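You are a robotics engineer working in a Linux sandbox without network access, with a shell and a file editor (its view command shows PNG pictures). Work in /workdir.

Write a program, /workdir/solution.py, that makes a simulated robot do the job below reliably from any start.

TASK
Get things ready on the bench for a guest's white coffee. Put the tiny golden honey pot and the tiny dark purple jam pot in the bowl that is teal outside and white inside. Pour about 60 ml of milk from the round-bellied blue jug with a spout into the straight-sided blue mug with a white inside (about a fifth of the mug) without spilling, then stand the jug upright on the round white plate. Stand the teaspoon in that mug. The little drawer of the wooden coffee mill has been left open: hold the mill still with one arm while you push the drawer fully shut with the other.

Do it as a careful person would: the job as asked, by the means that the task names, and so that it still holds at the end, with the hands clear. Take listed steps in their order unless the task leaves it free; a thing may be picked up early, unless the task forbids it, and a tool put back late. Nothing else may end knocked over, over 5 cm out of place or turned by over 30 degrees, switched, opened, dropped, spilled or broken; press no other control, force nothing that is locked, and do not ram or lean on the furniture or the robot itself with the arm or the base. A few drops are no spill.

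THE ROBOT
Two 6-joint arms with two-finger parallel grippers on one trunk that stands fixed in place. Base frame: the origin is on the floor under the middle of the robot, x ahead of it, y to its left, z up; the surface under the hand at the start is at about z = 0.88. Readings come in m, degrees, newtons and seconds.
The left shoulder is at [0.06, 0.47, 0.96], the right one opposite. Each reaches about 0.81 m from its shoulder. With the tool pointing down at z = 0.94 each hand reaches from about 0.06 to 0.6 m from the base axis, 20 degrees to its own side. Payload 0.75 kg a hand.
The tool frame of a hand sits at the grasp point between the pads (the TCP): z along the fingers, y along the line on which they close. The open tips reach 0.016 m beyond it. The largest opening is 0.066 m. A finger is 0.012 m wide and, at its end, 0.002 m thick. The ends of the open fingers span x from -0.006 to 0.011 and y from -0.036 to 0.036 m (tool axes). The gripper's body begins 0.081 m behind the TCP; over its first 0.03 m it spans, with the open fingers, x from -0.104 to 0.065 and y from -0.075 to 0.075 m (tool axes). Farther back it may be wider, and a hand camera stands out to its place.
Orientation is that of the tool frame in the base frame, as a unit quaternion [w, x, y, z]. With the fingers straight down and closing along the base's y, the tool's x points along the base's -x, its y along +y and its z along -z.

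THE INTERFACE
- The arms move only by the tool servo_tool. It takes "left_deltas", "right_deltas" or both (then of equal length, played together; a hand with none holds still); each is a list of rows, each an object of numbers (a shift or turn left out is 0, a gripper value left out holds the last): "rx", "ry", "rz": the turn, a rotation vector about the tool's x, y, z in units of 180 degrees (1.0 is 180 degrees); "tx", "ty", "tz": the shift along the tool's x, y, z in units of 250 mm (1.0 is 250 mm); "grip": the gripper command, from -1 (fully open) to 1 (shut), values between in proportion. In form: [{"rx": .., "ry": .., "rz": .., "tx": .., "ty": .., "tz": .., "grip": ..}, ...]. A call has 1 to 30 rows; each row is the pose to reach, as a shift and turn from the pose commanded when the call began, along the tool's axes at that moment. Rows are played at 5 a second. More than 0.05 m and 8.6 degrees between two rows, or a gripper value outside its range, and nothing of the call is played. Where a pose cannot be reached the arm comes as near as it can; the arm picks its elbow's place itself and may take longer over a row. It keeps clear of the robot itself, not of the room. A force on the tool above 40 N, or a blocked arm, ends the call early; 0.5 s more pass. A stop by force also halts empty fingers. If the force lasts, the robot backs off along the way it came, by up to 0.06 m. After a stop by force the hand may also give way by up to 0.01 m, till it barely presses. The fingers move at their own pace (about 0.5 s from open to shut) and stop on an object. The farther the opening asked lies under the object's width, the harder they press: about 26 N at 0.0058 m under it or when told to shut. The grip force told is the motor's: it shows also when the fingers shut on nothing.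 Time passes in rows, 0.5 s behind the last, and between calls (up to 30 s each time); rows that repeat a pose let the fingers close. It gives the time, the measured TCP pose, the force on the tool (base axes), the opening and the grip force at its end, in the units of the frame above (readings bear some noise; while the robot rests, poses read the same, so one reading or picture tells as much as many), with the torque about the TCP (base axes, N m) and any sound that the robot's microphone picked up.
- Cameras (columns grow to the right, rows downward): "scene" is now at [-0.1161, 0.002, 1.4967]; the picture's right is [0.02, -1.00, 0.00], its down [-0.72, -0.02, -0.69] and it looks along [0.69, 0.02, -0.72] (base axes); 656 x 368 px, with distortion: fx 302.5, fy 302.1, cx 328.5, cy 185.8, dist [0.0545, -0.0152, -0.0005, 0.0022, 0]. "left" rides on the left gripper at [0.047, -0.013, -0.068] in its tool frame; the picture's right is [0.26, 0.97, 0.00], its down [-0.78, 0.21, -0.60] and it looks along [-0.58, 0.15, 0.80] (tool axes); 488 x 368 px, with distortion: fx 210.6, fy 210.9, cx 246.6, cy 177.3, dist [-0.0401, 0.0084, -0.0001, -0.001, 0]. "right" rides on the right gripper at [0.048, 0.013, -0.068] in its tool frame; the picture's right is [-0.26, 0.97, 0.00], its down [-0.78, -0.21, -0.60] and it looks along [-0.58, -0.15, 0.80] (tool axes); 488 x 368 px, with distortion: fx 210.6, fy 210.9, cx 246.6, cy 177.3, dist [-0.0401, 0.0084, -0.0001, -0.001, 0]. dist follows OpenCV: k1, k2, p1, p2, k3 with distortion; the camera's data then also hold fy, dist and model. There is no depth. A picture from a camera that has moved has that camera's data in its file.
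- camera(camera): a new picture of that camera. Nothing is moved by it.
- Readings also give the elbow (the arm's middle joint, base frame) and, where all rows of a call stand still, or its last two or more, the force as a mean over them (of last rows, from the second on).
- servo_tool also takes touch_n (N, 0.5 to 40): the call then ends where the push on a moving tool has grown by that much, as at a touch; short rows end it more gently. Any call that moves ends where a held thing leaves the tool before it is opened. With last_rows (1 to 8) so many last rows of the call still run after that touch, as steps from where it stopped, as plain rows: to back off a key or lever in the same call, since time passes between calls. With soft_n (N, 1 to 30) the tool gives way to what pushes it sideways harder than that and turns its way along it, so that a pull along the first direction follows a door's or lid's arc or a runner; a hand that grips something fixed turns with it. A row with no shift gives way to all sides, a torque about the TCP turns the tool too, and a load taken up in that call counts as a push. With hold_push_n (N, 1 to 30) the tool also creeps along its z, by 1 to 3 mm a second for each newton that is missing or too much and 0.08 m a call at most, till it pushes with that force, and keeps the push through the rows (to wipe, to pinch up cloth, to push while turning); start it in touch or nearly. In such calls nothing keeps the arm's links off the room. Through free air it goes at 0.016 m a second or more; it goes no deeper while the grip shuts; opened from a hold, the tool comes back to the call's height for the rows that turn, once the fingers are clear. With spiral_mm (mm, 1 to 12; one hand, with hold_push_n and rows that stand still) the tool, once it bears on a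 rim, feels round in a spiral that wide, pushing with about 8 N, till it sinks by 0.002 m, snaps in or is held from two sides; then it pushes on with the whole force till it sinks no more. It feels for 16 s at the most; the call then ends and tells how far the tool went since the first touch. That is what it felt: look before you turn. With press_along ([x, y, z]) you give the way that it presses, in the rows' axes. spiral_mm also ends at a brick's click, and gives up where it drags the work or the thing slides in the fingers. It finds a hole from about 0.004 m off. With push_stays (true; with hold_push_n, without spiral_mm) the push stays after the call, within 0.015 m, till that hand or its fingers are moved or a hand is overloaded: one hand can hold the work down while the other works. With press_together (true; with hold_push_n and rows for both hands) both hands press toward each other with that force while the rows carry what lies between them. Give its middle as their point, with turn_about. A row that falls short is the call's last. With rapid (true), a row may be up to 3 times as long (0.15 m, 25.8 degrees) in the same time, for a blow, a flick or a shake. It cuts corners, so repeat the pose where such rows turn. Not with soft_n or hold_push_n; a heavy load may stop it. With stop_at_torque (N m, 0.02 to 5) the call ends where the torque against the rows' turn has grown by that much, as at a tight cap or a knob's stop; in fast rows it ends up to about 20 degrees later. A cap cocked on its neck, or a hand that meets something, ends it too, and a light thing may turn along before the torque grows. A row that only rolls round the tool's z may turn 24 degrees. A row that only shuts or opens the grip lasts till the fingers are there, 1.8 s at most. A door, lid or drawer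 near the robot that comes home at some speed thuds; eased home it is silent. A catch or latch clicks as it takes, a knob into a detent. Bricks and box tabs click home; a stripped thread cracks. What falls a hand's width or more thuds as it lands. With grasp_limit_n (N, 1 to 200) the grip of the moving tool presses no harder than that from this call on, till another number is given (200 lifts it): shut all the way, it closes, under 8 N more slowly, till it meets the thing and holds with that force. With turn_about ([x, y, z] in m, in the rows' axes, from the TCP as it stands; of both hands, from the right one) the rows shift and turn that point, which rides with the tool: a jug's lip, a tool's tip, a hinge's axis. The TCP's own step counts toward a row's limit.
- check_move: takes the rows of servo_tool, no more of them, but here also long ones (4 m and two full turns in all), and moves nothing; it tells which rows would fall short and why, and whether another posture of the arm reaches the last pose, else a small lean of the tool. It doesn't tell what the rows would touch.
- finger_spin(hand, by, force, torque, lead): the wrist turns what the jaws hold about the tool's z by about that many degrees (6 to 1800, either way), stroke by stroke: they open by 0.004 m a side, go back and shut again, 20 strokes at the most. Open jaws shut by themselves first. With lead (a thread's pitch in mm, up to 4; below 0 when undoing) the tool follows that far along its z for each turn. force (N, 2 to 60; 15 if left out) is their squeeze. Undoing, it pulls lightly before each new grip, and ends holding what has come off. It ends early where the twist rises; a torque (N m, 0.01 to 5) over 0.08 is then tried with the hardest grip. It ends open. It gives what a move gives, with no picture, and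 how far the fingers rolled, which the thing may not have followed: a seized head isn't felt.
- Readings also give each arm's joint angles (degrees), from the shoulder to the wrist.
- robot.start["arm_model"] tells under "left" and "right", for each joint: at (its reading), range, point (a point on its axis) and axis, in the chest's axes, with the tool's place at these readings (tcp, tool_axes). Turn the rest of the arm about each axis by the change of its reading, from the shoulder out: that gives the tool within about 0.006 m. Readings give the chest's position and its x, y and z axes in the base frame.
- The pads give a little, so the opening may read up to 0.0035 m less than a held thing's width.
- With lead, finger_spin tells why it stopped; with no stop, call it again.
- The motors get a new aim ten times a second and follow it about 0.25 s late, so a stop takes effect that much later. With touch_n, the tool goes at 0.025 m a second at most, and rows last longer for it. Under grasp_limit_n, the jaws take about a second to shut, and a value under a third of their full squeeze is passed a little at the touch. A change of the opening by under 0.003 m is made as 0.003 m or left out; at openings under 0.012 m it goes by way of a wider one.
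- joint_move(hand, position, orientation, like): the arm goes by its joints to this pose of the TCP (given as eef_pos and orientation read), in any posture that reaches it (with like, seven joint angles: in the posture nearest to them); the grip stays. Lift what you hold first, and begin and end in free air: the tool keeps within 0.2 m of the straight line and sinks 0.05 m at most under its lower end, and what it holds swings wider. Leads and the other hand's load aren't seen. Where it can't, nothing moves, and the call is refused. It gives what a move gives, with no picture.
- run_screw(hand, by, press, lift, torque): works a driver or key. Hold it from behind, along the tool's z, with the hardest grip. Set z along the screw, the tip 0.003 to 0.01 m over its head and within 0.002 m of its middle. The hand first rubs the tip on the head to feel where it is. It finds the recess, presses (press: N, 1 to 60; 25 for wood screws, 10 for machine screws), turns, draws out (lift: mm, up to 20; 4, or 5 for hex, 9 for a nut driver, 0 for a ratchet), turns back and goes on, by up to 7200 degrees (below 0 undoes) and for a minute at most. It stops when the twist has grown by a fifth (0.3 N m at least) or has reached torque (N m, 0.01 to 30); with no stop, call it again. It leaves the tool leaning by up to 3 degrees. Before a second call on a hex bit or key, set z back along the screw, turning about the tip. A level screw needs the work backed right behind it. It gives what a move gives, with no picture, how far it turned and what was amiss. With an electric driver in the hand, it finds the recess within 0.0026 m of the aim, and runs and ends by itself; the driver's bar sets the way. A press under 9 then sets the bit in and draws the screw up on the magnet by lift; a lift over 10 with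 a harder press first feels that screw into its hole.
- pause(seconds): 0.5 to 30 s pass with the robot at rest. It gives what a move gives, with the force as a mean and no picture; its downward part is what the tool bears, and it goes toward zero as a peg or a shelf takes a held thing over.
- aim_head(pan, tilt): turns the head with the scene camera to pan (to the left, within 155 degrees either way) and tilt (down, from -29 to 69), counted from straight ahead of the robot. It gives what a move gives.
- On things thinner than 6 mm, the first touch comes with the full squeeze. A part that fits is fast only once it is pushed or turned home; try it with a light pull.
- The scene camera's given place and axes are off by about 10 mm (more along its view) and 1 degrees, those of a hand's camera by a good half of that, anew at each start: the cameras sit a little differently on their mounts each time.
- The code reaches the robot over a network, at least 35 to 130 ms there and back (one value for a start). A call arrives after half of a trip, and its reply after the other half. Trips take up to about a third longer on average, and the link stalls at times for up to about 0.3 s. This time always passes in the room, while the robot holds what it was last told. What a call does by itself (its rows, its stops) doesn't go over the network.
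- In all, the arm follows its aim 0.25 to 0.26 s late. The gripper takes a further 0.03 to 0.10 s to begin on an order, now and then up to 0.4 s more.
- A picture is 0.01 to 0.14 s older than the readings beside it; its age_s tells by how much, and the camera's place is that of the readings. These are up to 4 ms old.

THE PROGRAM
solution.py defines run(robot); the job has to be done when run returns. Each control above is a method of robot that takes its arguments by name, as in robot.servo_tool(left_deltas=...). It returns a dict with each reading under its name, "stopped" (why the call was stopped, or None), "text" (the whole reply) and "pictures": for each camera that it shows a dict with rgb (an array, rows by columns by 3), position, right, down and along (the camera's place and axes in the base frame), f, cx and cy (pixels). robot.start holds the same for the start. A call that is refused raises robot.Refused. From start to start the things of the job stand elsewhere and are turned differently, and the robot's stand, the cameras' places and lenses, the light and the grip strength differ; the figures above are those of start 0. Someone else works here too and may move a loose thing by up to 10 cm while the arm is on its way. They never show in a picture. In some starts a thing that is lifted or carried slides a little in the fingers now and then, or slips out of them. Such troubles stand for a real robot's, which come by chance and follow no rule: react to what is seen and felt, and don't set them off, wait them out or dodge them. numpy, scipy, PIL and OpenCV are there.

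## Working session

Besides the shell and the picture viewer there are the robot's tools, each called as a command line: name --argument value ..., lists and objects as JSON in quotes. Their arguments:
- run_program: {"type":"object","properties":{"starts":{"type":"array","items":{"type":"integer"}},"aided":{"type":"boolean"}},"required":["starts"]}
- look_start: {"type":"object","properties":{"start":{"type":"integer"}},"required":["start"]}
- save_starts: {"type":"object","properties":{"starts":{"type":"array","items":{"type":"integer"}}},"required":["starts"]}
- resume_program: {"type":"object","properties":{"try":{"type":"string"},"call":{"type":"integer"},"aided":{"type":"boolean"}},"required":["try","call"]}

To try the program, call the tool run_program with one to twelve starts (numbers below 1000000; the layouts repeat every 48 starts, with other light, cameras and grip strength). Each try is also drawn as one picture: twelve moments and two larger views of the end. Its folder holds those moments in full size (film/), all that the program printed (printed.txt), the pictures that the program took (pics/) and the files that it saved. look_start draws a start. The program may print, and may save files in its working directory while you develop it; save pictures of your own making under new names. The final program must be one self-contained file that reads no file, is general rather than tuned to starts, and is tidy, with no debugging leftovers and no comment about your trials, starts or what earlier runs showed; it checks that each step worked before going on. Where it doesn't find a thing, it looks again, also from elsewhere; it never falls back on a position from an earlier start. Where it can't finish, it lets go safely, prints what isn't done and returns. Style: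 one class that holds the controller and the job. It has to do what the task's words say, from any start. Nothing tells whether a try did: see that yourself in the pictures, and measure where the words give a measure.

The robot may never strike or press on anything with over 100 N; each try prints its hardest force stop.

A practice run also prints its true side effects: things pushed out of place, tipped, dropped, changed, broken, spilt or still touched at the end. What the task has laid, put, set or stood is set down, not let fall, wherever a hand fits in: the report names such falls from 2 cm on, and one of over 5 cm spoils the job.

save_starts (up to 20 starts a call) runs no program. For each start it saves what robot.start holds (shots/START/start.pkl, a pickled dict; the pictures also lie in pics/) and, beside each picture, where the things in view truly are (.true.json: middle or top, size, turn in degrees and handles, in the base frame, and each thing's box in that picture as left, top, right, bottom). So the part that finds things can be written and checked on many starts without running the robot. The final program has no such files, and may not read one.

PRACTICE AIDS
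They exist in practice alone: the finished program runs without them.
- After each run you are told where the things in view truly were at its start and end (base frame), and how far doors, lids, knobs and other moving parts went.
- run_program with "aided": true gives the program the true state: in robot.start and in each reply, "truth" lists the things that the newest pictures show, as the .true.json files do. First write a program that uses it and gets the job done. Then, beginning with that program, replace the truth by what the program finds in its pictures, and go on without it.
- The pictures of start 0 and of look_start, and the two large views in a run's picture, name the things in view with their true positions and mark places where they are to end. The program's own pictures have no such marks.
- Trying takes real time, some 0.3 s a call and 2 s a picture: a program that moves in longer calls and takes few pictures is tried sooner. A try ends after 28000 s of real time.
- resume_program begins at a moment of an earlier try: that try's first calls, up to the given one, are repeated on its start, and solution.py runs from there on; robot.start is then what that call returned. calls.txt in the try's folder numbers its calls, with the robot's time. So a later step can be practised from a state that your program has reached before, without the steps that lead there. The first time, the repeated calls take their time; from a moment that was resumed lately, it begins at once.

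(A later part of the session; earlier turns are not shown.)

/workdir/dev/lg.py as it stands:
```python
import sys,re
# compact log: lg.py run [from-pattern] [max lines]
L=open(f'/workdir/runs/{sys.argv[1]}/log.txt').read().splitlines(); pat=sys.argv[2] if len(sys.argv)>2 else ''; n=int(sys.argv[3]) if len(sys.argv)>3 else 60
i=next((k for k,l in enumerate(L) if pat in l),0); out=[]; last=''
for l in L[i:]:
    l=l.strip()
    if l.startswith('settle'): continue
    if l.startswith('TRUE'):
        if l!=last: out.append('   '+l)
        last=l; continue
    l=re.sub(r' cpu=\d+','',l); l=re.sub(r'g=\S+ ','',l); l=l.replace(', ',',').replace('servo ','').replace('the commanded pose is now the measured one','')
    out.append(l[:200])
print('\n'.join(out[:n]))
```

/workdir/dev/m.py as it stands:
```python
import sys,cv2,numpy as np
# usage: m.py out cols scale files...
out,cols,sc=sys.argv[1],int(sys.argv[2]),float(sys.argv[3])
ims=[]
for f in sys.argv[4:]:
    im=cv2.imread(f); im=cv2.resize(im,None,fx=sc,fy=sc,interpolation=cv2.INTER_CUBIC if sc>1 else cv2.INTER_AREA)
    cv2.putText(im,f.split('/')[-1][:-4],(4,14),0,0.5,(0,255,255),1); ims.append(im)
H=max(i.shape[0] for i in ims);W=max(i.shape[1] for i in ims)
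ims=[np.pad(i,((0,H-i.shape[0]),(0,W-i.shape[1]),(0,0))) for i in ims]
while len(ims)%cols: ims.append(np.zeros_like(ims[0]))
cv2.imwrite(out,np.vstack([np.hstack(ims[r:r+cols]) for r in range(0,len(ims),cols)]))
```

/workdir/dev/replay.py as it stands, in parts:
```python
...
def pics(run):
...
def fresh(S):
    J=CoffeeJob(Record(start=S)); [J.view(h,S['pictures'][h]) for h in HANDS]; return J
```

run_program --starts '[95,85,90,99,71,106,103,66]'

```text
start 95: the program ran to its end; ended at 275 s after 225 calls; force stops 0; side effects: none; picture: runs/016_start95/film.png
truly, at the start (base frame, m): small honey pot middle [0.344, 0.368, 0.9], turned 88.0 degrees; bowl top [0.379, 0.491, 0.887], turned 101.0 degrees; small jam pot middle [0.433, 0.181, 0.9], turned -177.0 degrees; milk jug middle [0.428, 0.03, 0.93], turned 0.0 degrees; blue mug middle [0.466, -0.071, 0.924], turned -170.0 degrees; plate top [0.46, -0.26, 0.885], turned 0.0 degrees; coffee mill middle [0.603, 0.114, 0.978], turned -125.0 degrees; coffee mill drawer middle [0.545, 0.154, 0.921], slid to 0.06 (shut 0.0, open 0.075); teaspoon middle [0.37, -0.1, 0.887], turned -90.0 degrees; mug top [0.484, -0.068, 0.886], turned -170.0 degrees; coffee mill crank middle [0.569, 0.064, 1.101], turned to 0.0 degrees (shut 0.0, open 360.0); plate middle [0.46, -0.26, 0.891], turned 0.0 degrees; teal breakfast bowl middle [0.379, 0.491, 0.911], turned 101.0 degrees; orange half middle [0.631, 0.288, 0.912], turned 8.0 degrees
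truly, at the end (base frame, m): small honey pot middle [0.364, 0.504, 0.908], turned 129.0 degrees; bowl top [0.379, 0.491, 0.887], turned 102.0 degrees; small jam pot middle [0.396, 0.477, 0.91], turned -69.0 degrees; milk jug middle [0.467, -0.275, 0.935], turned -75.0 degrees; blue mug middle [0.466, -0.071, 0.924], turned -170.0 degrees; plate top [0.46, -0.26, 0.885], turned 0.0 degrees; coffee mill middle [0.606, 0.115, 0.978], turned -125.0 degrees; coffee mill drawer middle [0.597, 0.121, 0.921], slid to 0.0 (shut 0.0, open 0.075); teaspoon middle [0.472, -0.088, 0.949], turned 53.0 degrees; mug top [0.484, -0.068, 0.886], turned -170.0 degrees; teal breakfast bowl middle [0.379, 0.491, 0.911], turned 102.0 degrees; plate middle [0.46, -0.26, 0.891], turned 0.0 degrees; coffee mill crank middle [0.571, 0.065, 1.101], turned to 0.1 degrees (shut 0.0, open 360.0); orange half middle [0.629, 0.371, 0.912], turned -67.0 degrees; orange half middle [0.631, 0.288, 0.912], turned 8.0 degrees
truly, parts that move: coffee mill drawer slides from 0 (shut) to 75 (open) mm: 60 at the start, -0 to 60 on the way, 0 at the end; coffee mill crank turns from 0 (shut) to 360 (open) degrees: 0 at the start, 0 to 0.1 on the way, 0.1 at the end
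The mug holds about 59 ml of milk.
All done.

start 85: the program ran to its end; ended at 281 s after 255 calls; force stops 0; side effects: none; picture: runs/016_start85/film.png
truly, at the start (base frame, m): small honey pot middle [0.462, 0.137, 0.9], turned 35.0 degrees; bowl top [0.332, 0.402, 0.887], turned 99.0 degrees; small jam pot middle [0.467, 0.228, 0.9], turned -75.0 degrees; milk jug middle [0.321, 0.067, 0.93], turned 137.0 degrees; blue mug middle [0.406, -0.096, 0.924], turned 2.0 degrees; plate top [0.41, -0.26, 0.885], turned 0.0 degrees; coffee mill middle [0.637, 0.122, 0.978], turned -110.0 degrees; coffee mill drawer middle [0.57, 0.146, 0.921], slid to 0.06 (shut 0.0, open 0.075); teaspoon middle [0.32, -0.1, 0.887], turned -90.0 degrees; mug top [0.387, -0.097, 0.886], turned 2.0 degrees; plate middle [0.41, -0.26, 0.891], turned 0.0 degrees; coffee mill crank middle [0.616, 0.065, 1.101], turned to 0.0 degrees (shut 0.0, open 360.0); teal breakfast bowl middle [0.332, 0.402, 0.911], turned 99.0 degrees; lettuce leaf middle [0.579, -0.263, 0.893], turned -90.0 degrees; orange half middle [0.581, 0.288, 0.912], turned 8.0 degrees
truly, at the end (base frame, m): small honey pot middle [0.333, 0.382, 0.908], turned 95.0 degrees; bowl top [0.332, 0.402, 0.887], turned 99.0 degrees; small jam pot middle [0.334, 0.423, 0.909], turned -73.0 degrees; milk jug middle [0.4, -0.252, 0.935], turned 135.0 degrees; blue mug middle [0.406, -0.096, 0.924], turned 2.0 degrees; plate top [0.41, -0.26, 0.885], turned 0.0 degrees; coffee mill middle [0.64, 0.121, 0.978], turned -110.0 degrees; coffee mill drawer middle [0.63, 0.125, 0.921], slid to 0.0 (shut 0.0, open 0.075); teaspoon middle [0.32, -0.1, 0.887], turned -90.0 degrees; mug top [0.387,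 -0.097, 0.886], turned 2.0 degrees; teal breakfast bowl middle [0.332, 0.402, 0.911], turned 99.0 degrees; plate middle [0.41, -0.26, 0.891], turned 0.0 degrees; orange half middle [0.579, 0.371, 0.912], turned -67.0 degrees; orange half middle [0.581, 0.288, 0.912], turned 8.0 degrees; orange half middle [0.58, 0.453, 0.912], turned 58.0 degrees; lettuce leaf middle [0.579, -0.263, 0.893], turned -90.0 degrees
truly, parts that move: coffee mill drawer slides from 0 (shut) to 75 (open) mm: 60 at the start, -0 to 60 on the way, 0 at the end; coffee mill crank turns from 0 (shut) to 360 (open) degrees: 0 at the start, 0 to 0 on the way, 0 at the end
The mug holds about 57 ml of milk.
At 155 s: the spoon is not where it was.
At 176 s: the spoon is not where it was.
At 193 s: the spoon is not where it was.
At 210 s: the spoon is not where it was.
At 228 s: the spoon is not where it was.
Not done: stand the teaspoon in the mug.

start 90: the program ran to its end; ended at 269 s after 212 calls; force stops 0; side effects: none; picture: runs/016_start90/film.png
truly, at the start (base frame, m): small honey pot middle [0.355, 0.187, 0.9], turned 73.0 degrees; bowl top [0.486, 0.419, 0.887], turned 179.0 degrees; small jam pot middle [0.467, 0.308, 0.9], turned 94.0 degrees; milk jug middle [0.358, 0.011, 0.93], turned -106.0 degrees; blue mug middle [0.461, -0.13, 0.924], turned 180.0 degrees; plate top [0.46, -0.31, 0.885], turned 0.0 degrees; coffee mill middle [0.591, 0.072, 0.978], turned -152.0 degrees; coffee mill drawer middle [0.558, 0.134, 0.921], slid to 0.06 (shut 0.0, open 0.075); teaspoon middle [0.37, -0.15, 0.887], turned -90.0 degrees; mug top [0.48, -0.13, 0.886], turned 180.0 degrees; coffee mill crank middle [0.538, 0.044, 1.101], turned to 0.0 degrees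 (shut 0.0, open 360.0); plate middle [0.46, -0.31, 0.891], turned 0.0 degrees; lettuce leaf middle [0.629, -0.313, 0.893], turned -90.0 degrees
truly, at the end (base frame, m): small honey pot middle [0.471, 0.432, 0.908], turned 145.0 degrees; bowl top [0.486, 0.419, 0.887], turned 179.0 degrees; small jam pot middle [0.5, 0.404, 0.909], turned 144.0 degrees; milk jug middle [0.476, -0.324, 0.935], turned -47.0 degrees; blue mug middle [0.461, -0.13, 0.924], turned 180.0 degrees; plate top [0.46, -0.31, 0.885], turned 0.0 degrees; coffee mill middle [0.596, 0.07, 0.978], turned -152.0 degrees; coffee mill drawer middle [0.59, 0.079, 0.921], slid to -0.0 (shut 0.0, open 0.075); teaspoon middle [0.37, -0.15, 0.887], turned -90.0 degrees; mug top [0.48, -0.13, 0.886], turned 180.0 degrees; plate middle [0.46, -0.31, 0.891], turned 0.0 degrees; teal breakfast bowl middle [0.486, 0.419, 0.911], turned 179.0 degrees; coffee mill crank middle [0.542, 0.041, 1.101], turned to 0.1 degrees (shut 0.0, open 360.0)
truly, parts that move: coffee mill drawer slides from 0 (shut) to 75 (open) mm: 60 at the start, -0 to 60 on the way, -0 at the end; coffee mill crank turns from 0 (shut) to 360 (open) degrees: 0 at the start, 0 to 0.2 on the way, 0.1 at the end
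The mug holds about 56 ml of milk.
At 152 s: the spoon is not where it was.
At 171 s: the spoon is not where it was.
At 185 s: the spoon is not where it was.
At 199 s: the spoon is not where it was.
At 213 s: the spoon is not where it was.
Not done: stand the teaspoon in the mug.

start 99: the program ran to its end; ended at 272 s after 222 calls; force stops 0; side effects: none; picture: runs/016_start99/film.png
truly, at the start (base frame, m): small honey pot middle [0.375, 0.299, 0.9], turned 166.0 degrees; bowl top [0.362, 0.439, 0.887], turned 68.0 degrees; small jam pot middle [0.318, 0.138, 0.9], turned -79.0 degrees; milk jug middle [0.328, -0.02, 0.93], turned 0.0 degrees; blue mug middle [0.381, -0.139, 0.924], turned -171.0 degrees; plate top [0.36, -0.31, 0.885], turned 0.0 degrees; coffee mill middle [0.505, 0.061, 0.978], turned -25.0 degrees; coffee mill drawer middle [0.475, -0.003, 0.921], slid to 0.06 (shut 0.0, open 0.075); teaspoon middle [0.27, -0.15, 0.887], turned -90.0 degrees; mug top [0.399, -0.136, 0.886], turned -171.0 degrees; coffee mill crank middle [0.56, 0.036, 1.101], turned to 0.0 degrees (shut 0.0, open 360.0); plate middle [0.36, -0.31, 0.891], turned 0.0 degrees; lettuce leaf middle [0.527, -0.128, 0.894], turned -92.0 degrees; orange half middle [0.531, 0.238, 0.912], turned 8.0 degrees; lettuce leaf middle [0.528, -0.22, 0.894], turned -89.0 degrees; lettuce leaf middle [0.529, -0.313, 0.893], turned -90.0 degrees
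truly, at the end (base frame, m): small honey pot middle [0.377, 0.427, 0.908], turned 178.0 degrees; bowl top [0.362, 0.439, 0.887], turned 68.0 degrees; small jam pot middle [0.35, 0.455, 0.909], turned -60.0 degrees; milk jug middle [0.376, -0.313, 0.935], turned -15.0 degrees; blue mug middle [0.381, -0.139, 0.924], turned -171.0 degrees; coffee mill middle [0.438, 0.087, 0.978], turned -16.0 degrees; coffee mill drawer middle [0.435, 0.077, 0.921], slid to 0.0 (shut 0.0, open 0.075); teaspoon middle [0.385, -0.155, 0.95], turned 51.0 degrees; mug top [0.399, -0.136, 0.886], turned -171.0 degrees; teal breakfast bowl middle [0.362, 0.439, 0.911], turned 68.0 degrees; plate middle [0.36, -0.31, 0.891], turned 0.0 degrees; orange half middle [0.529, 0.321, 0.912], turned -67.0 degrees; coffee mill crank middle [0.496, 0.071, 1.101], turned to -0.7 degrees (shut 0.0, open 360.0); orange half middle [0.53, 0.403, 0.912], turned 58.0 degrees; lettuce leaf middle [0.529, -0.313, 0.893], turned -90.0 degrees; orange half middle [0.531, 0.238, 0.912], turned 8.0 degrees
truly, parts that move: coffee mill drawer slides from 0 (shut) to 75 (open) mm: 60 at the start, -0 to 60 on the way, 0 at the end; coffee mill crank turns from 0 (shut) to 360 (open) degrees: 0 at the start, -0.9 to 0 on the way, -0.7 at the end
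The mug holds about 57 ml of milk.
At 214 s: the mill is not where it was.
All done.

start 71: the program ran to its end; ended at 253 s after 217 calls; force stops 0; side effects: none; picture: runs/016_start71/film.png
truly, at the start (base frame, m): small honey pot middle [0.341, 0.198, 0.9], turned 14.0 degrees; bowl top [0.388, 0.465, 0.887], turned -54.0 degrees; small jam pot middle [0.477, 0.288, 0.9], turned 7.0 degrees; milk jug middle [0.389, 0.114, 0.93], turned 7.0 degrees; blue mug middle [0.457, -0.065, 0.924], turned 88.0 degrees; plate top [0.369, -0.329, 0.885], turned 5.0 degrees; coffee mill middle [0.605, 0.102, 0.979], turned -21.0 degrees; coffee mill drawer middle [0.58, 0.036, 0.923], slid to 0.0596 (shut 0.0, open 0.075); teaspoon middle [0.32, -0.1, 0.887], turned -90.0 degrees; mug top [0.456, -0.084, 0.886], turned 88.0 degrees; plate middle [0.369, -0.329, 0.891], turned 5.0 degrees; lettuce leaf middle [0.577, -0.078, 0.894], turned -92.0 degrees; lettuce leaf middle [0.578, -0.17, 0.894], turned -89.0 degrees; coffee mill crank middle [0.663, 0.083, 1.102], turned to -0.4 degrees (shut 0.0, open 360.0); lettuce leaf middle [0.579, -0.263, 0.893], turned -90.0 degrees; teal breakfast bowl middle [0.388, 0.465, 0.911], turned -54.0 degrees
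truly, at the end (base frame, m): small honey pot middle [0.373, 0.478, 0.908], turned 60.0 degrees; bowl top [0.388, 0.465, 0.887], turned -53.0 degrees; small jam pot middle [0.404, 0.45, 0.91], turned 24.0 degrees; milk jug middle [0.358, -0.317, 0.935], turned 136.0 degrees; blue mug middle [0.457, -0.065, 0.924], turned 88.0 degrees; plate top [0.369, -0.329, 0.885], turned 5.0 degrees; coffee mill middle [0.606, 0.108, 0.978], turned -14.0 degrees; coffee mill drawer middle [0.603, 0.097, 0.921], slid to -0.0 (shut 0.0, open 0.075); teaspoon middle [0.454, -0.107, 0.95], turned 68.0 degrees; mug top [0.456, -0.084, 0.886], turned 88.0 degrees; plate middle [0.369, -0.329, 0.891], turned 5.0 degrees; teal breakfast bowl middle [0.388, 0.465, 0.911], turned -53.0 degrees; orange half middle [0.579, 0.371, 0.912], turned -67.0 degrees; orange half middle [0.581, 0.288, 0.912], turned 8.0 degrees; lettuce leaf middle [0.579, -0.263, 0.893], turned -90.0 degrees; orange half middle [0.58, 0.453, 0.912], turned 58.0 degrees
truly, parts that move: coffee mill drawer slides from 0 (shut) to 75 (open) mm: 59.6 at the start, -0 to 60.4 on the way, -0 at the end; coffee mill crank turns from 0 (shut) to 360 (open) degrees: -0.4 at the start, -0.4 to 0.2 on the way, 0.1 at the end
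At 18 s: the honey is not where it was.
The mug holds about 56 ml of milk.
All done.

start 106: the program ran to its end; ended at 288 s after 233 calls; force stops 8, the hardest at 40 N; side effects: none; picture: runs/016_start106/film.png
truly, at the start (base frame, m): small honey pot middle [0.369, 0.308, 0.9], turned -39.0 degrees; bowl top [0.461, 0.47, 0.887], turned -47.0 degrees; small jam pot middle [0.488, 0.256, 0.9], turned 77.0 degrees; milk jug middle [0.381, 0.058, 0.93], turned -65.0 degrees; blue mug middle [0.461, -0.08, 0.924], turned 180.0 degrees; plate top [0.46, -0.26, 0.885], turned 0.0 degrees; coffee mill middle [0.55, 0.116, 0.978], turned -20.0 degrees; coffee mill drawer middle [0.525, 0.05, 0.921], slid to 0.06 (shut 0.0, open 0.075); teaspoon middle [0.37, -0.1, 0.887], turned -90.0 degrees; mug top [0.48, -0.08, 0.886], turned 180.0 degrees; coffee mill crank middle [0.606, 0.095, 1.101], turned to 0.0 degrees (shut 0.0, open 360.0); plate middle [0.46, -0.26, 0.891], turned 0.0 degrees
truly, at the end (base frame, m): small honey pot middle [0.449, 0.486, 0.908], turned 30.0 degrees; bowl top [0.461, 0.47, 0.887], turned -47.0 degrees; small jam pot middle [0.476, 0.454, 0.91], turned 84.0 degrees; milk jug middle [0.471, -0.275, 0.935], turned -61.0 degrees; blue mug middle [0.461, -0.08, 0.924], turned 180.0 degrees; plate top [0.46, -0.26, 0.885], turned 0.0 degrees; coffee mill middle [0.548, 0.121, 0.978], turned -18.0 degrees; coffee mill drawer middle [0.545, 0.11, 0.921], slid to 0.0 (shut 0.0, open 0.075); teaspoon middle [0.46, -0.084, 0.949], turned -2.0 degrees; mug top [0.48, -0.08, 0.886], turned 180.0 degrees; teal breakfast bowl middle [0.461, 0.47, 0.911], turned -47.0 degrees; plate middle [0.46, -0.26, 0.891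], turned 0.0 degrees; coffee mill crank middle [0.605, 0.102, 1.101], turned to 0.3 degrees (shut 0.0, open 360.0)
truly, parts that move: coffee mill drawer slides from 0 (shut) to 75 (open) mm: 60 at the start, -0 to 60 on the way, 0 at the end; coffee mill crank turns from 0 (shut) to 360 (open) degrees: 0 at the start, 0 to 0.3 on the way, 0.3 at the end
At 17 s: the honey is not where it was.
At 94 s: the right arm was stopped: stopped in row 7 (right hand): the force on the tool passed its limit at 40 N (the readings are from after the stop); the commanded pose is now the measured one.
At 102 s: the right arm was stopped: stopped in row 8 (right hand): the force on the tool passed its limit at 40 N (the readings are from after the stop); the commanded pose is now the measured one.
The mug holds about 57 ml of milk.
At 184 s: the spoon is not where it was.
All done.

start 103: the program ran to its end; ended at 253 s after 210 calls; force stops 20, the hardest at 40 N; side effects: mill tipped; plate broken; mill was pushed out of place; mug was pushed out of place; mill is still touched; mill drawer is still touched; picture: runs/016_start103/film.png
truly, at the start (base frame, m): small honey pot middle [0.579, 0.21, 0.9], turned -73.0 degrees; bowl top [0.474, 0.439, 0.887], turned -25.0 degrees; small jam pot middle [0.475, 0.136, 0.9], turned 97.0 degrees; milk jug middle [0.423, 0.035, 0.93], turned 23.0 degrees; blue mug middle [0.511, -0.13, 0.924], turned 180.0 degrees; plate top [0.51, -0.31, 0.885], turned 0.0 degrees; coffee mill middle [0.6, 0.06, 0.978], turned -90.0 degrees; coffee mill drawer middle [0.529, 0.06, 0.921], slid to 0.06 (shut 0.0, open 0.075); teaspoon middle [0.42, -0.15, 0.887], turned -90.0 degrees; mug top [0.53, -0.13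, 0.886], turned 180.0 degrees; coffee mill crank middle [0.6, 0.0, 1.101], turned to 0.0 degrees (shut 0.0, open 360.0); plate middle [0.51, -0.31, 0.891], turned 0.0 degrees; teal breakfast bowl middle [0.474, 0.439, 0.911], turned -25.0 degrees
truly, at the end (base frame, m): small honey pot middle [0.494, 0.44, 0.908], turned -44.0 degrees; bowl top [0.474, 0.439, 0.887], turned -25.0 degrees; small jam pot middle [0.454, 0.439, 0.908], turned -26.0 degrees; milk jug middle [0.402, 0.061, 0.93], turned -119.0 degrees; blue mug middle [0.372, -0.564, 0.924], turned 162.0 degrees; coffee mill middle [0.244, -0.003, 0.856], turned 93.0 degrees; coffee mill drawer middle [0.343, 0.004, 0.88], slid to 0.0736 (shut 0.0, open 0.075); teaspoon middle [0.42, -0.15, 0.887], turned -90.0 degrees; coffee mill crank middle [0.143, 0.059, 0.925], turned to -11.1 degrees (shut 0.0, open 360.0); lettuce leaf middle [0.677, -0.128, 0.894], turned -92.0 degrees; teal breakfast bowl middle [0.474, 0.439, 0.911], turned -25.0 degrees; lettuce leaf middle [0.678, -0.22, 0.894], turned -89.0 degrees; tray of washed lettuce middle [0.715, -0.22, 0.892], turned -90.0 degrees; lettuce leaf middle [0.752, -0.128, 0.892], turned -82.0 degrees; lettuce leaf middle [0.679, -0.313, 0.893], turned -90.0 degrees; lettuce leaf middle [0.752, -0.22, 0.892], turned -85.0 degrees
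truly, parts that move: coffee mill drawer slides from 0 (shut) to 75 (open) mm: 60 at the start, 50.5 to 75 on the way, 73.6 at the end; coffee mill crank turns from 0 (shut) to 360 (open) degrees: 0 at the start, -11.1 to 0.8 on the way, -11.1 at the end
 after the stop); the commanded pose is now the measured one.
At 179 s: the right arm was stopped: stopped in row 5 (right hand): the force on the tool passed its limit at 40 N (the readings are from after the stop); the commanded pose is now the measured one.
At 181 s: the right arm was stopped: stopped in row 5 (right hand): the force on the tool passed its limit at 40 N (the readings are from after the stop); the commanded pose is now the measured one.
At 183 s: the right arm was stopped: stopped in row 4 (right hand): the force on the tool passed its limit at 40 N (the readings are from after the stop); the commanded pose is now the measured one.
At 186 s: the right arm was stopped: stopped in row 4 (right hand): the force on the tool passed its limit at 40 N (the readings are from after the stop); the commanded pose is now the measured one.
At 188 s: the right arm was stopped: stopped in row 6 (right hand): the force on the tool passed its limit at 40 N (the readings are from after the stop); the commanded pose is now the measured one.
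At 191 s: the right arm was stopped: stopped in row 3 (right hand): the force on the tool passed its limit at 40 N (the readings are from after the stop); the commanded pose is now the measured one.
At 194 s: the right arm was stopped: stopped in row 1 (right hand): the force on the tool passed its limit at 40 N (the readings are from after the stop); the commanded pose is now the measured one.
At 218 s: the right arm was stopped: stopped in row 1 (right hand): the force on the tool passed its limit at 40 N (the readings are from after the stop); the commanded pose is now the measured one.
At 218 s: the right arm has no free way.
At 218 s: the right arm has no free way.
At 218 s: the right arm has no free way.
At 218 s: the right arm has no free way.
At 218 s: the right arm has no free way.
At 218 s: the right arm has no free way.
At 218 s: the right arm has no free way.
At 218 s: the right arm has no free way.
At 218 s: the right arm has no free way.
At 218 s: the right arm has no free way.
At 218 s: the right arm has no free way.
At 218 s: the right arm has no free way.
At 218 s: the right arm has no free way.
At 218 s: the right arm has no free way.
At 218 s: the right arm has no free way.
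At 218 s: the right arm has no free way.
At 218 s: the right arm has no free way.
At 218 s: the right arm has no free way.
Not done: pour the milk; stand the jug on the plate; stand the teaspoon in the mug; shut the mill's drawer.

start 66: the program ran to its end; ended at 247 s after 215 calls; force stops 0; side effects: none; picture: runs/016_start66/film.png
truly, at the start (base frame, m): small honey pot middle [0.474, 0.229, 0.9], turned 9.0 degrees; bowl top [0.474, 0.438, 0.887], turned -56.0 degrees; small jam pot middle [0.549, 0.229, 0.9], turned -43.0 degrees; milk jug middle [0.447, 0.028, 0.93], turned 178.0 degrees; blue mug middle [0.511, -0.08, 0.924], turned 180.0 degrees; plate top [0.489, -0.301, 0.885], turned 4.0 degrees; coffee mill middle [0.6, 0.11, 0.978], turned -90.0 degrees; coffee mill drawer middle [0.529, 0.11, 0.921], slid to 0.06 (shut 0.0, open 0.075); teaspoon middle [0.42, -0.1, 0.887], turned -90.0 degrees; coffee mill crank middle [0.6, 0.05, 1.101], turned to 0.0 degrees (shut 0.0, open 360.0); plate middle [0.489, -0.301, 0.891], turned 4.0 degrees; teal breakfast bowl middle [0.474, 0.438, 0.911], turned -56.0 degrees
truly, at the end (base frame, m): small honey pot middle [0.49, 0.45, 0.908], turned 25.0 degrees; bowl top [0.474, 0.438, 0.887], turned -56.0 degrees; small jam pot middle [0.459, 0.423, 0.909], turned -62.0 degrees; milk jug middle [0.478, -0.287, 0.935], turned 135.0 degrees; blue mug middle [0.511, -0.08, 0.924], turned -180.0 degrees; plate top [0.489, -0.301, 0.885], turned 4.0 degrees; coffee mill middle [0.598, 0.119, 0.978], turned -77.0 degrees; coffee mill drawer middle [0.587, 0.117, 0.921], slid to -0.0 (shut 0.0, open 0.075); teaspoon middle [0.517, -0.181, 0.887], turned 1.0 degrees; mug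 top [0.53, -0.08, 0.886], turned -180.0 degrees; teal breakfast bowl middle [0.474, 0.438, 0.911], turned -56.0 degrees; plate middle [0.489, -0.301, 0.891], turned 4.0 degrees
truly, parts that move: coffee mill drawer slides from 0 (shut) to 75 (open) mm: 60 at the start, -0 to 60.6 on the way, -0 at the end; coffee mill crank turns from 0 (shut) to 360 (open) degrees: 0 at the start, 0 to 0.6 on the way, 0.6 at the end
The mug holds about 61 ml of milk.
At 179 s: the left arm was stopped: stopped in row 8 (left hand): the held thing left the tool; the commanded pose is now the measured one.
At 193 s: no hand has room to move the spoon.
At 193 s: no hand has room to move the spoon.
At 193 s: no hand has room to move the spoon.
At 193 s: no hand has room to move the spoon.
Not done: stand the teaspoon in the mug.
```

```bash
cd /workdir; python3 dev/lg.py 016_start103 "STEP pour" 75 | sed 's/ \(left\|right\) joints allow.*//; s/: the force on the tool.*/ FORCE/' | cut -c1-170
```

```text
t=59.9 STEP pour the milk
[34] t=59.9 scene bowl:0.66 jug:0.94 mill:0.83 mug:0.93 plate:1.00 spoon:0.46
#58 l n=12 t=63.1 p=[0.2629,0.3553,1.1748] w=0.0538 F=[2.1,0.2,-8.0] q=[13,-30,99,20,98,-43]
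#59 l n=1 t=63.9 p=[0.2622,0.3543,1.1759] w=0.0657 F=[1.4,0.3,-8.4] q=[13,-30,99,20,98,-43]
t=63.9 prospects [0.0025 0.0027 0.0061 0.0059 0.0047 0.0045]
t=63.9 choose jug left 0.0482 [ 0.34  0.   -0.94] [-0.94  0.   -0.34]
#60 l n=14 t=67.6 p=[0.3815,0.0252,1.0319] w=0.0657 F=[-15.1,23.5,-10.2] q=[59,42,33,-14,101,77]
[35] t=67.6 left drawer:0.84 jug:0.98 mill:0.64 mug:0.73
#62 l n=3 t=68.9 p=[0.3905,0.0271,0.9958] w=0.0657 F=[17.7,-28.2,6.2] q=[58,42,40,-14,95,81]
#63 l n=1 t=69.8 p=[0.39,0.0264,0.9963] w=0.0657 F=[2.6,-5.7,-4.8] q=[58,41,40,-13,95,81]
#64 l n=1 t=70.6 p=[0.3928,0.0275,1.0015] w=0.0657 F=[15.5,-24.8,6.7] q=[58,41,40,-14,95,80]
[36] t=70.6 left drawer:0.64 jug:0.96 mill:0.38 mug:0.74
#66 l n=2 t=71.7 p=[0.4004,0.0339,0.9711] w=0.0657 F=[16.9,-26.6,4.8] q=[57,40,47,-14,89,82]
[37] t=71.7 left jug:0.98 mill:0.55
#68 l n=1 t=73.2 p=[0.4003,0.0341,0.972] w=0.0597 F=[14.8,-23.3,4.5] q=[57,40,48,-14,89,82]
t=73.2 gripped jug 0.0597 33.0
#69 l n=3 t=74.4 p=[0.4011,0.0348,0.9924] w=0.0597 F=[-17.3,26.7,-15.6] q=[57,41,41,-14,94,80]
[38] t=74.4 left jug:1.00
#71 l n=29 t=80.9 p=[0.3758,0.071,1.0133] w=0.0597 F=[0.4,1.5,-11.6] q=[45,18,78,18,68,-35]
#72 l n=1 t=81.7 p=[0.3732,0.0702,1.0098] w=0.0597 F=[18.8,-17.2,-2.8] q=[45,18,79,18,67,-36]
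#73 l n=1 t=82.4 p=[0.3709,0.0693,1.0181] w=0.0595 F=[14.5,-11.6,-7.6] q=[46,17,79,19,67,-36]
[39] t=82.4 left jug:0.38 plate:0.61
#75 l n=1 t=83.3 p=[0.3705,0.067,1.0239] w=0.0595 F=[-7.3,9.2,-14.2] q=[46,17,78,17,67,-35]
#76 l n=2 t=84.3 p=[0.3701,0.0641,1.0054] w=0.0595 F=[0.7,0.0,1.2] q=[46,17,81,18,63,-37]
#77 l n=1 t=85.0 p=[0.3711,0.0634,0.9997] w=0.0595 F=[-1.7,1.3,1.2] q=[46,18,81,18,62,-36]
#78 l n=1 t=85.8 p=[0.3717,0.0655,0.9967] w=0.0595 F=[-0.6,-0.2,0.3] q=[46,18,82,18,63,-36]
[40] t=85.8 left jug:0.40 plate:0.53 GONE mug
#80 l n=1 t=86.7 p=[0.3732,0.0669,1.0027] w=0.0595 F=[14.5,-16.5,-0.8] q=[46,17,83,18,61,-37]
#81 l n=1 t=87.4 p=[0.3728,0.0671,0.9946] w=0.0595 F=[1.5,-0.7,2.9] q=[46,17,83,18,60,-37]
#82 l n=1 t=88.2 p=[0.373,0.0652,0.9955] w=0.0595 F=[-8.6,10.6,-5.7] q=[46,17,83,19,61,-37]
#83 l n=3 t=89.3 p=[0.3746,0.0686,0.9843] w=0.0593 F=[4.5,-2.1,7.5] q=[46,17,85,19,59,-37]
t=89.3 set down jug [375.7  68.9 879.9] [-0.  0.  1.]
#84 l n=1 t=90.3 p=[0.3732,0.0673,0.9845] w=0.0659 F=[-3.0,4.0,0.0] q=[46,17,85,19,59,-37]
#85 l n=7 t=92.2 p=[0.3636,0.0915,1.062] w=0.0659 F=[0.8,-2.0,-8.9] q=[44,10,81,19,69,-37]
[41] t=92.2 left jug:0.95 plate:0.70 GONE mug mill
#87 l n=10 t=94.9 p=[0.2586,0.357,1.1832] w=0.0659 F=[1.9,-3.3,-7.5] q=[12,-31,98,20,98,-44]
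t=94.9 handle grasps [-1.     -0.0069  0.0115  0.0108  0.0114  0.0097]
#88 r n=13 t=98.1 p=[0.3878,0.0175,1.011] w=0.03 F=[-19.7,-23.3,-10.1] q=[50,42,38,19,87,-60]
[42] t=98.1 right jug:0.92
#90 r n=1 t=99.0 p=[0.3953,0.0163,1.0101] w=0.03 F=[-22.0,-24.3,-10.1] q=[49,43,36,20,88,-61]
#91 r n=2 t=99.9 p=[0.3929,0.026,0.9763] w=0.03 F=[3.8,3.9,7.2] q=[50,44,41,20,82,-62]
#92 r n=1 t=100.7 p=[0.3917,0.03,0.9838] w=0.03 F=[12.4,13.6,-0.6] q=[50,43,41,20,81,-62]
#93 r n=1 t=101.5 p=[0.3904,0.0282,0.9837] w=0.03 F=[-20.1,-22.7,-8.7] q=[50,44,40,20,82,-62]
#94 r n=1 t=102.2 p=[0.3894,0.026,0.976] w=0.03 F=[-7.0,-7.0,1.0] q=[50,44,41,20,82,-62]
[43] t=102.2 right jug:0.84
#96 r n=2 t=103.3 p=[0.387,0.0366,0.9528] w=0.0298 F=[-9.2,-10.9,1.9] q=[51,45,43,20,78,-62]
[44] t=103.3 right jug:0.90
#98 r n=1 t=104.3 p=[0.3888,0.0378,0.951] w=0.0091 F=[13.0,13.6,10.3] q=[51,46,44,20,78,-63]
t=104.3 gripped jug 0.0091 32.6
#99 r n=3 t=105.5 p=[0.3887,0.037,0.9747] w=0.0091 F=[-22.3,-28.4,-15.3] q=[51,47,36,20,84,-61]
[45] t=105.5 right jug:0.94
t=105.5 pour plan 0.0021 [310. -32.] [ 0.503 -0.034  1.16 ]
#101 r n=24 t=107.5 p=[0.3886,0.0237,0.9561] w=0.0087 F=[-20.8,-25.2,-9.8] q=[50,46,41,19,83,-63] stopped in row 3 (right hand) FORCE
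#102 joint r n=0 t=108.2 p=[0.3909,0.0271,0.9572] w=0.0087 F=[-0.5,-2.4,-1.9] q=[50,46,40,19,83,-62]  stops so far: 1,the hardest at 40 N
#103 r n=30 t=109.8 p=[0.3903,0.0212,0.9611] w=0.0087 F=[-20.3,-24.5,-10.5] q=[50,45,42,19,83,-63] stopped in row 5 (right hand) FORCE
#104 joint r n=0 t=110.5 p=[0.3912,0.023,0.961] w=0.0087 F=[-21.3,-28.0,-12.1] q=[50,45,41,19,83,-63]  stops so far: 2,the hardest at 40 N
#105 r n=30 t=112.8 p=[0.3904,0.0203,0.9603] w=0.0087 F=[-12.2,-15.6,-6.1] q=[50,45,42,19,83,-63] stopped in row 9 (right hand) FORCE
#106 joint r n=0 t=113.6 p=[0.3919,0.0224,0.9609] w=0.0087 F=[-22.9,-25.9,-11.7] q=[50,45,41,19,83,-63]  stops so far: 3,the hardest at 40 N
t=113.6 TROUBLE the right arm was stopped: stopped in row 9 (right hand) FORCE
[46] t=113.6 scene bowl:0.71 jug:0.94 mug:0.70
t=113.6 pour plan 0.0021 [310. -32.] [ 0.504 -0.034  1.16 ]
#108 r n=21 t=115.4 p=[0.3946,-0.004,0.9594] w=0.0084 F=[-16.2,-20.2,-6.5] q=[50,42,47,14,84,-60] stopped in row 5 (right hand) FORCE
#109 joint r n=0 t=116.2 p=[0.3975,0.0,0.9603] w=0.0082 F=[7.6,8.4,4.1] q=[50,42,46,14,83,-61]  stops so far: 4,the hardest at 40 N
#110 r n=30 t=117.8 p=[0.3968,-0.0086,0.9607] w=0.008 F=[-8.4,-10.7,-5.2] q=[50,42,47,13,84,-60] stopped in row 6 (right hand) FORCE
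#111 joint r n=0 t=118.6 p=[0.3982,-0.0064,0.9612] w=0.0078 F=[-21.7,-24.7,-12.1] q=[49,42,46,13,84,-61]  stops so far: 5,the hardest at 40 N
#112 r n=30 t=121.1 p=[0.3979,-0.0097,0.9625] w=0.0076 F=[-8.0,-9.9,-4.4] q=[49,41,47,13,84,-61] stopped in row 10 (right hand) FORCE
#113 joint r n=0 t=121.9 p=[0.3997,-0.0073,0.9628] w=0.0074 F=[-22.1,-25.2,-12.9] q=[49,42,46,13,84,-61]  stops so far: 6,the hardest at 40 N
t=121.9 TROUBLE the right arm was stopped: stopped in row 10 (right hand) FORCE
[47] t=121.9 scene bowl:0.70 jug:0.87 GONE mug
#115 r n=21 t=123.9 p=[0.3915,-0.0796,0.9649] w=0.007 F=[-17.1,-18.3,-9.8] q=[44,29,68,14,79,-68] stopped in row 7 (right hand) FORCE
#116 joint r n=0 t=124.7 p=[0.392,-0.0814,0.964] w=0.0068 F=[18.1,15.4,6.2] q=[44,29,68,14,79,-68]  stops so far: 7,the hardest at 40 N
t=124.7 TROUBLE the right arm was stopped: stopped in row 7 (right hand) FORCE
[48] t=124.7 scene bowl:0.72 jug:0.66 GONE mill spoon plate
#118 r n=18 t=129.1 p=[0.3015,-0.3992,1.0398] w=0.0067 F=[18.3,4.0,-4.4] q=[-2,-22,119,24,84,-98]  heard: crash stops so far: 7,the hardest at 40 N
[49] t=129.1 scene bowl:0.67 jug:0.52 spoon:0.46 GONE plate mug mill
```

```bash
cd /workdir/dev; R=../runs/016_start103; python3 m.py v.png 3 0.62 $R/ov_038* $R/ov_039* $R/ov_040* $R/ov_041* $R/ov_044* $R/ov_045* $R/ov_046* $R/ov_047* $R/ov_048*
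```

```text
(no output)
```

View /workdir/dev/v.png

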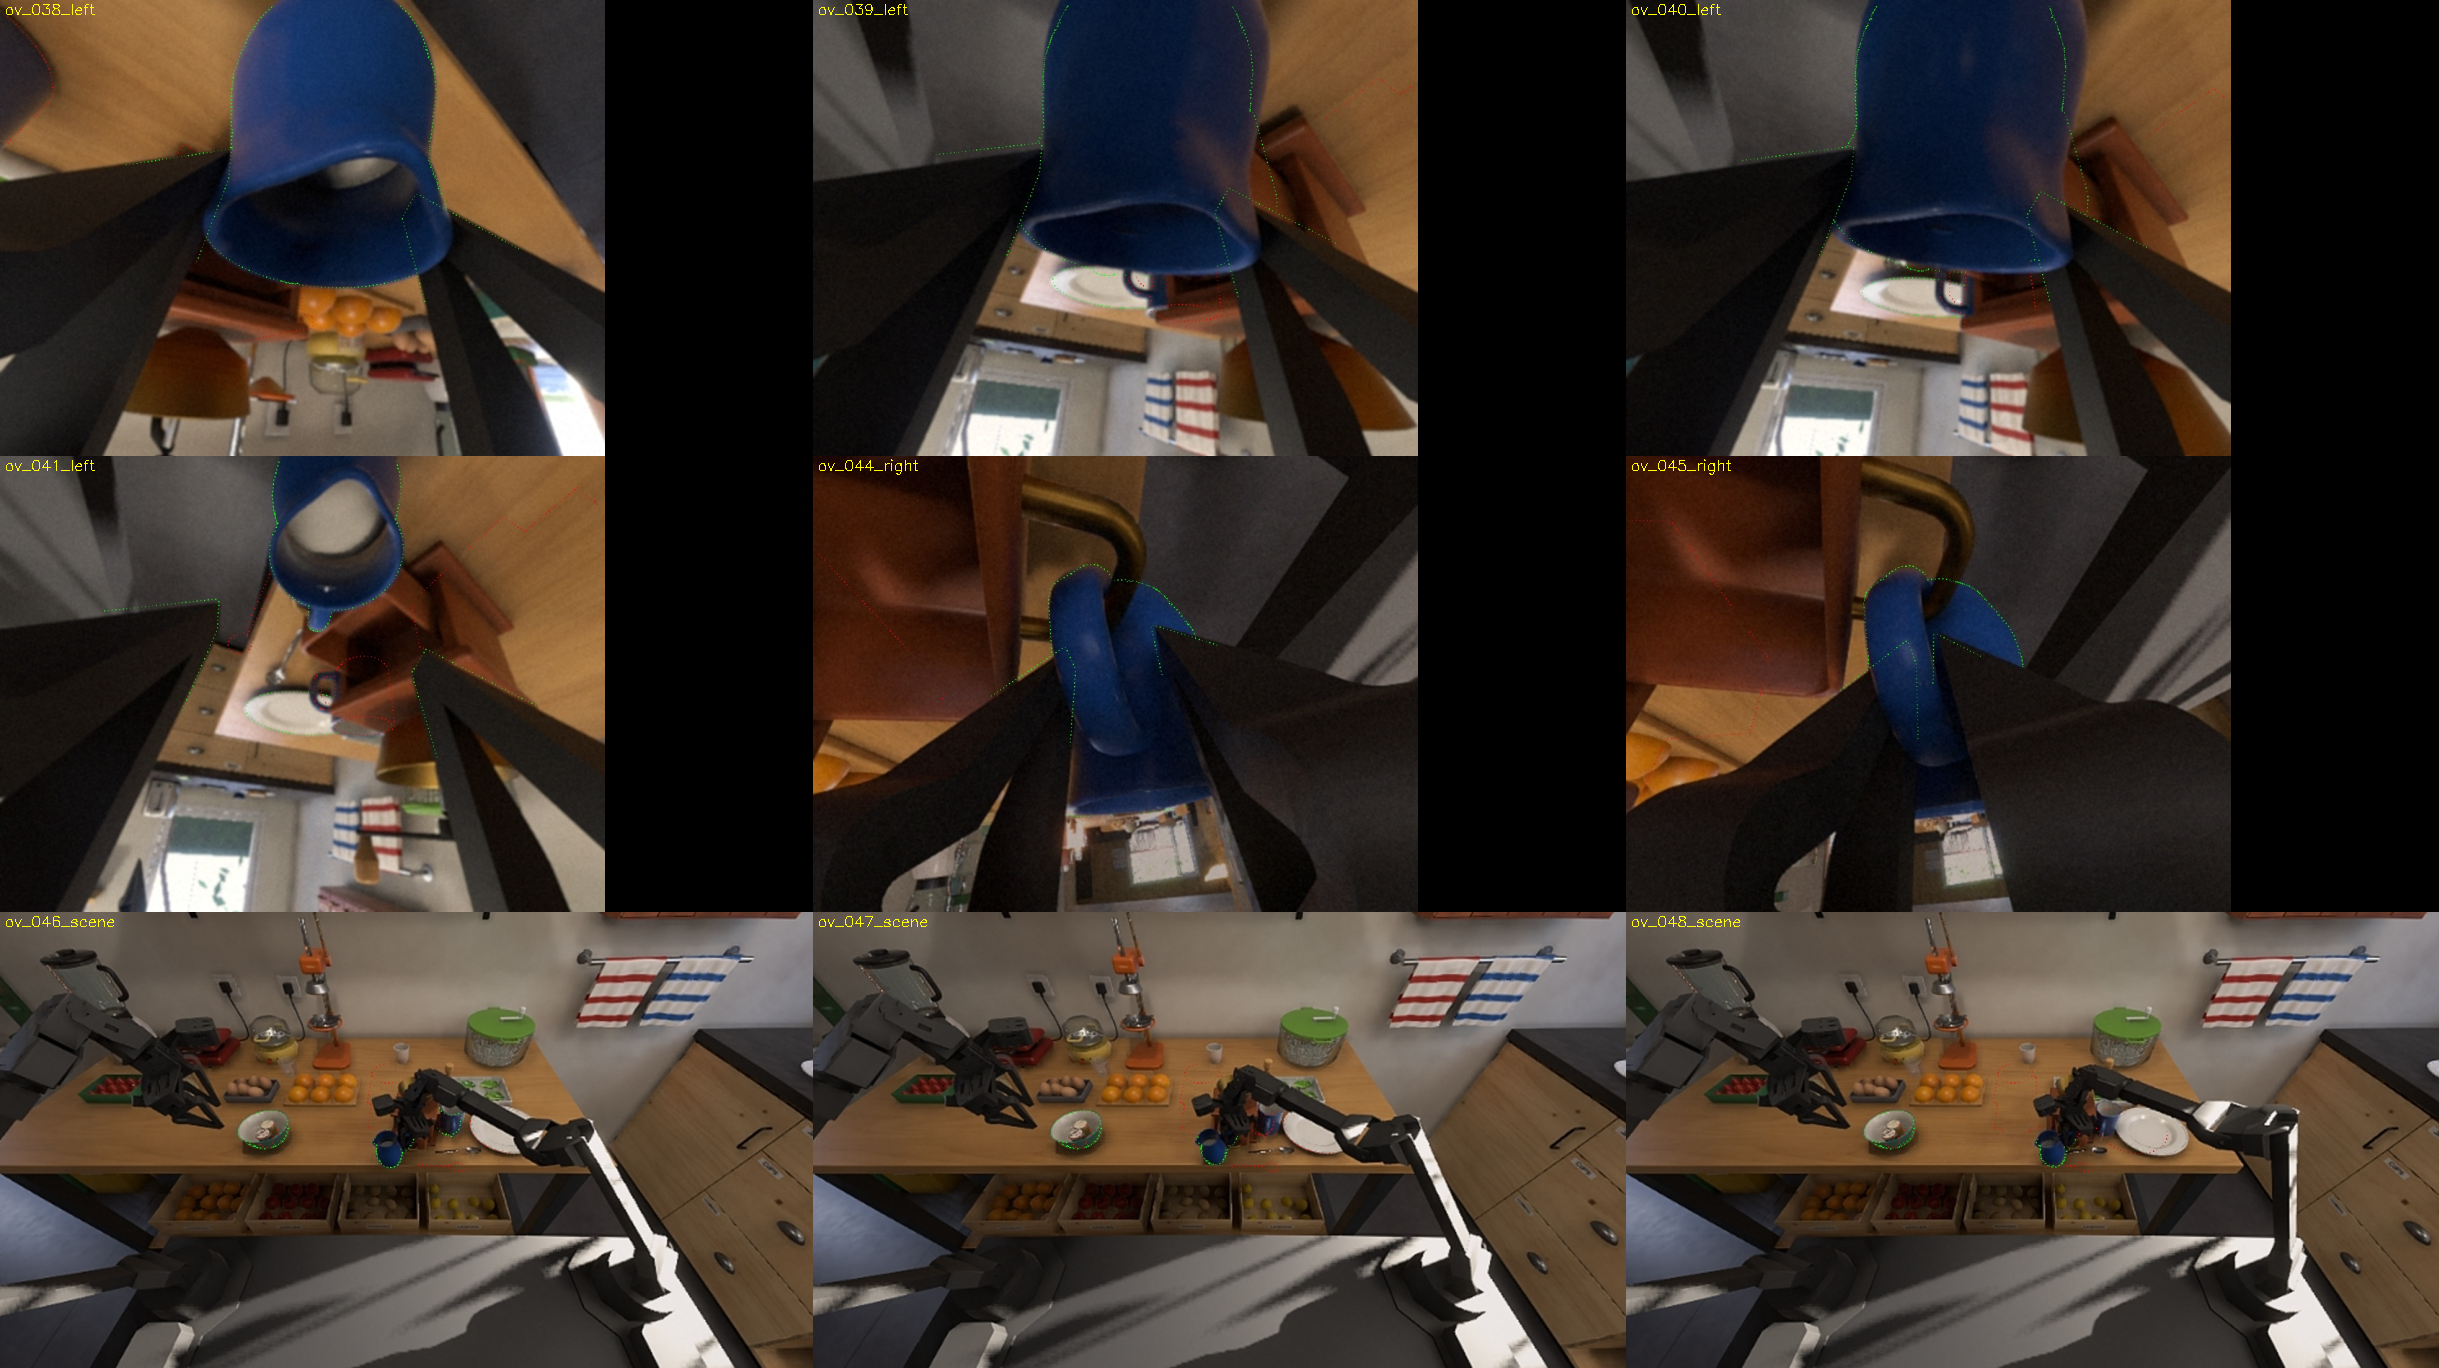

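```bash
cd /workdir/dev; R=../runs/016_start103; ls $R/film; export OMP_NUM_THREADS=1; cat > t_g.py <<'E'
from replay import *
import sol
S,R=pics('016_start103'); J=fresh(S)
sel=[r for r in R if 5<r.t<7][:3]; print([(r.t,r.camera) for r in R if r.t<8 or 55<r.t<106])
E
python3 t_g.py; python3 m.py v.png 2 0.7 $R/ov_035* $R/ov_036* $R/ov_037* $R/ov_042*
```

```text
00_0s.png
01_26s.png
02_44s.png
03_68s.png
04_92s.png
05_114s.png
06_129s.png
07_149s.png
08_176s.png
09_194s.png
10_218s.png
11_253s.png
[(4.6, 'scene'), (4.7, 'left'), (4.8, 'right'), (60.0, 'left'), (60.1, 'scene'), (67.6, 'left'), (70.6, 'left'), (71.7, 'left'), (74.5, 'left'), (82.5, 'left'), (85.8, 'left'), (92.3, 'left'), (98.2, 'right'), (102.2, 'right'), (103.3, 'right'), (105.5, 'right')]
```

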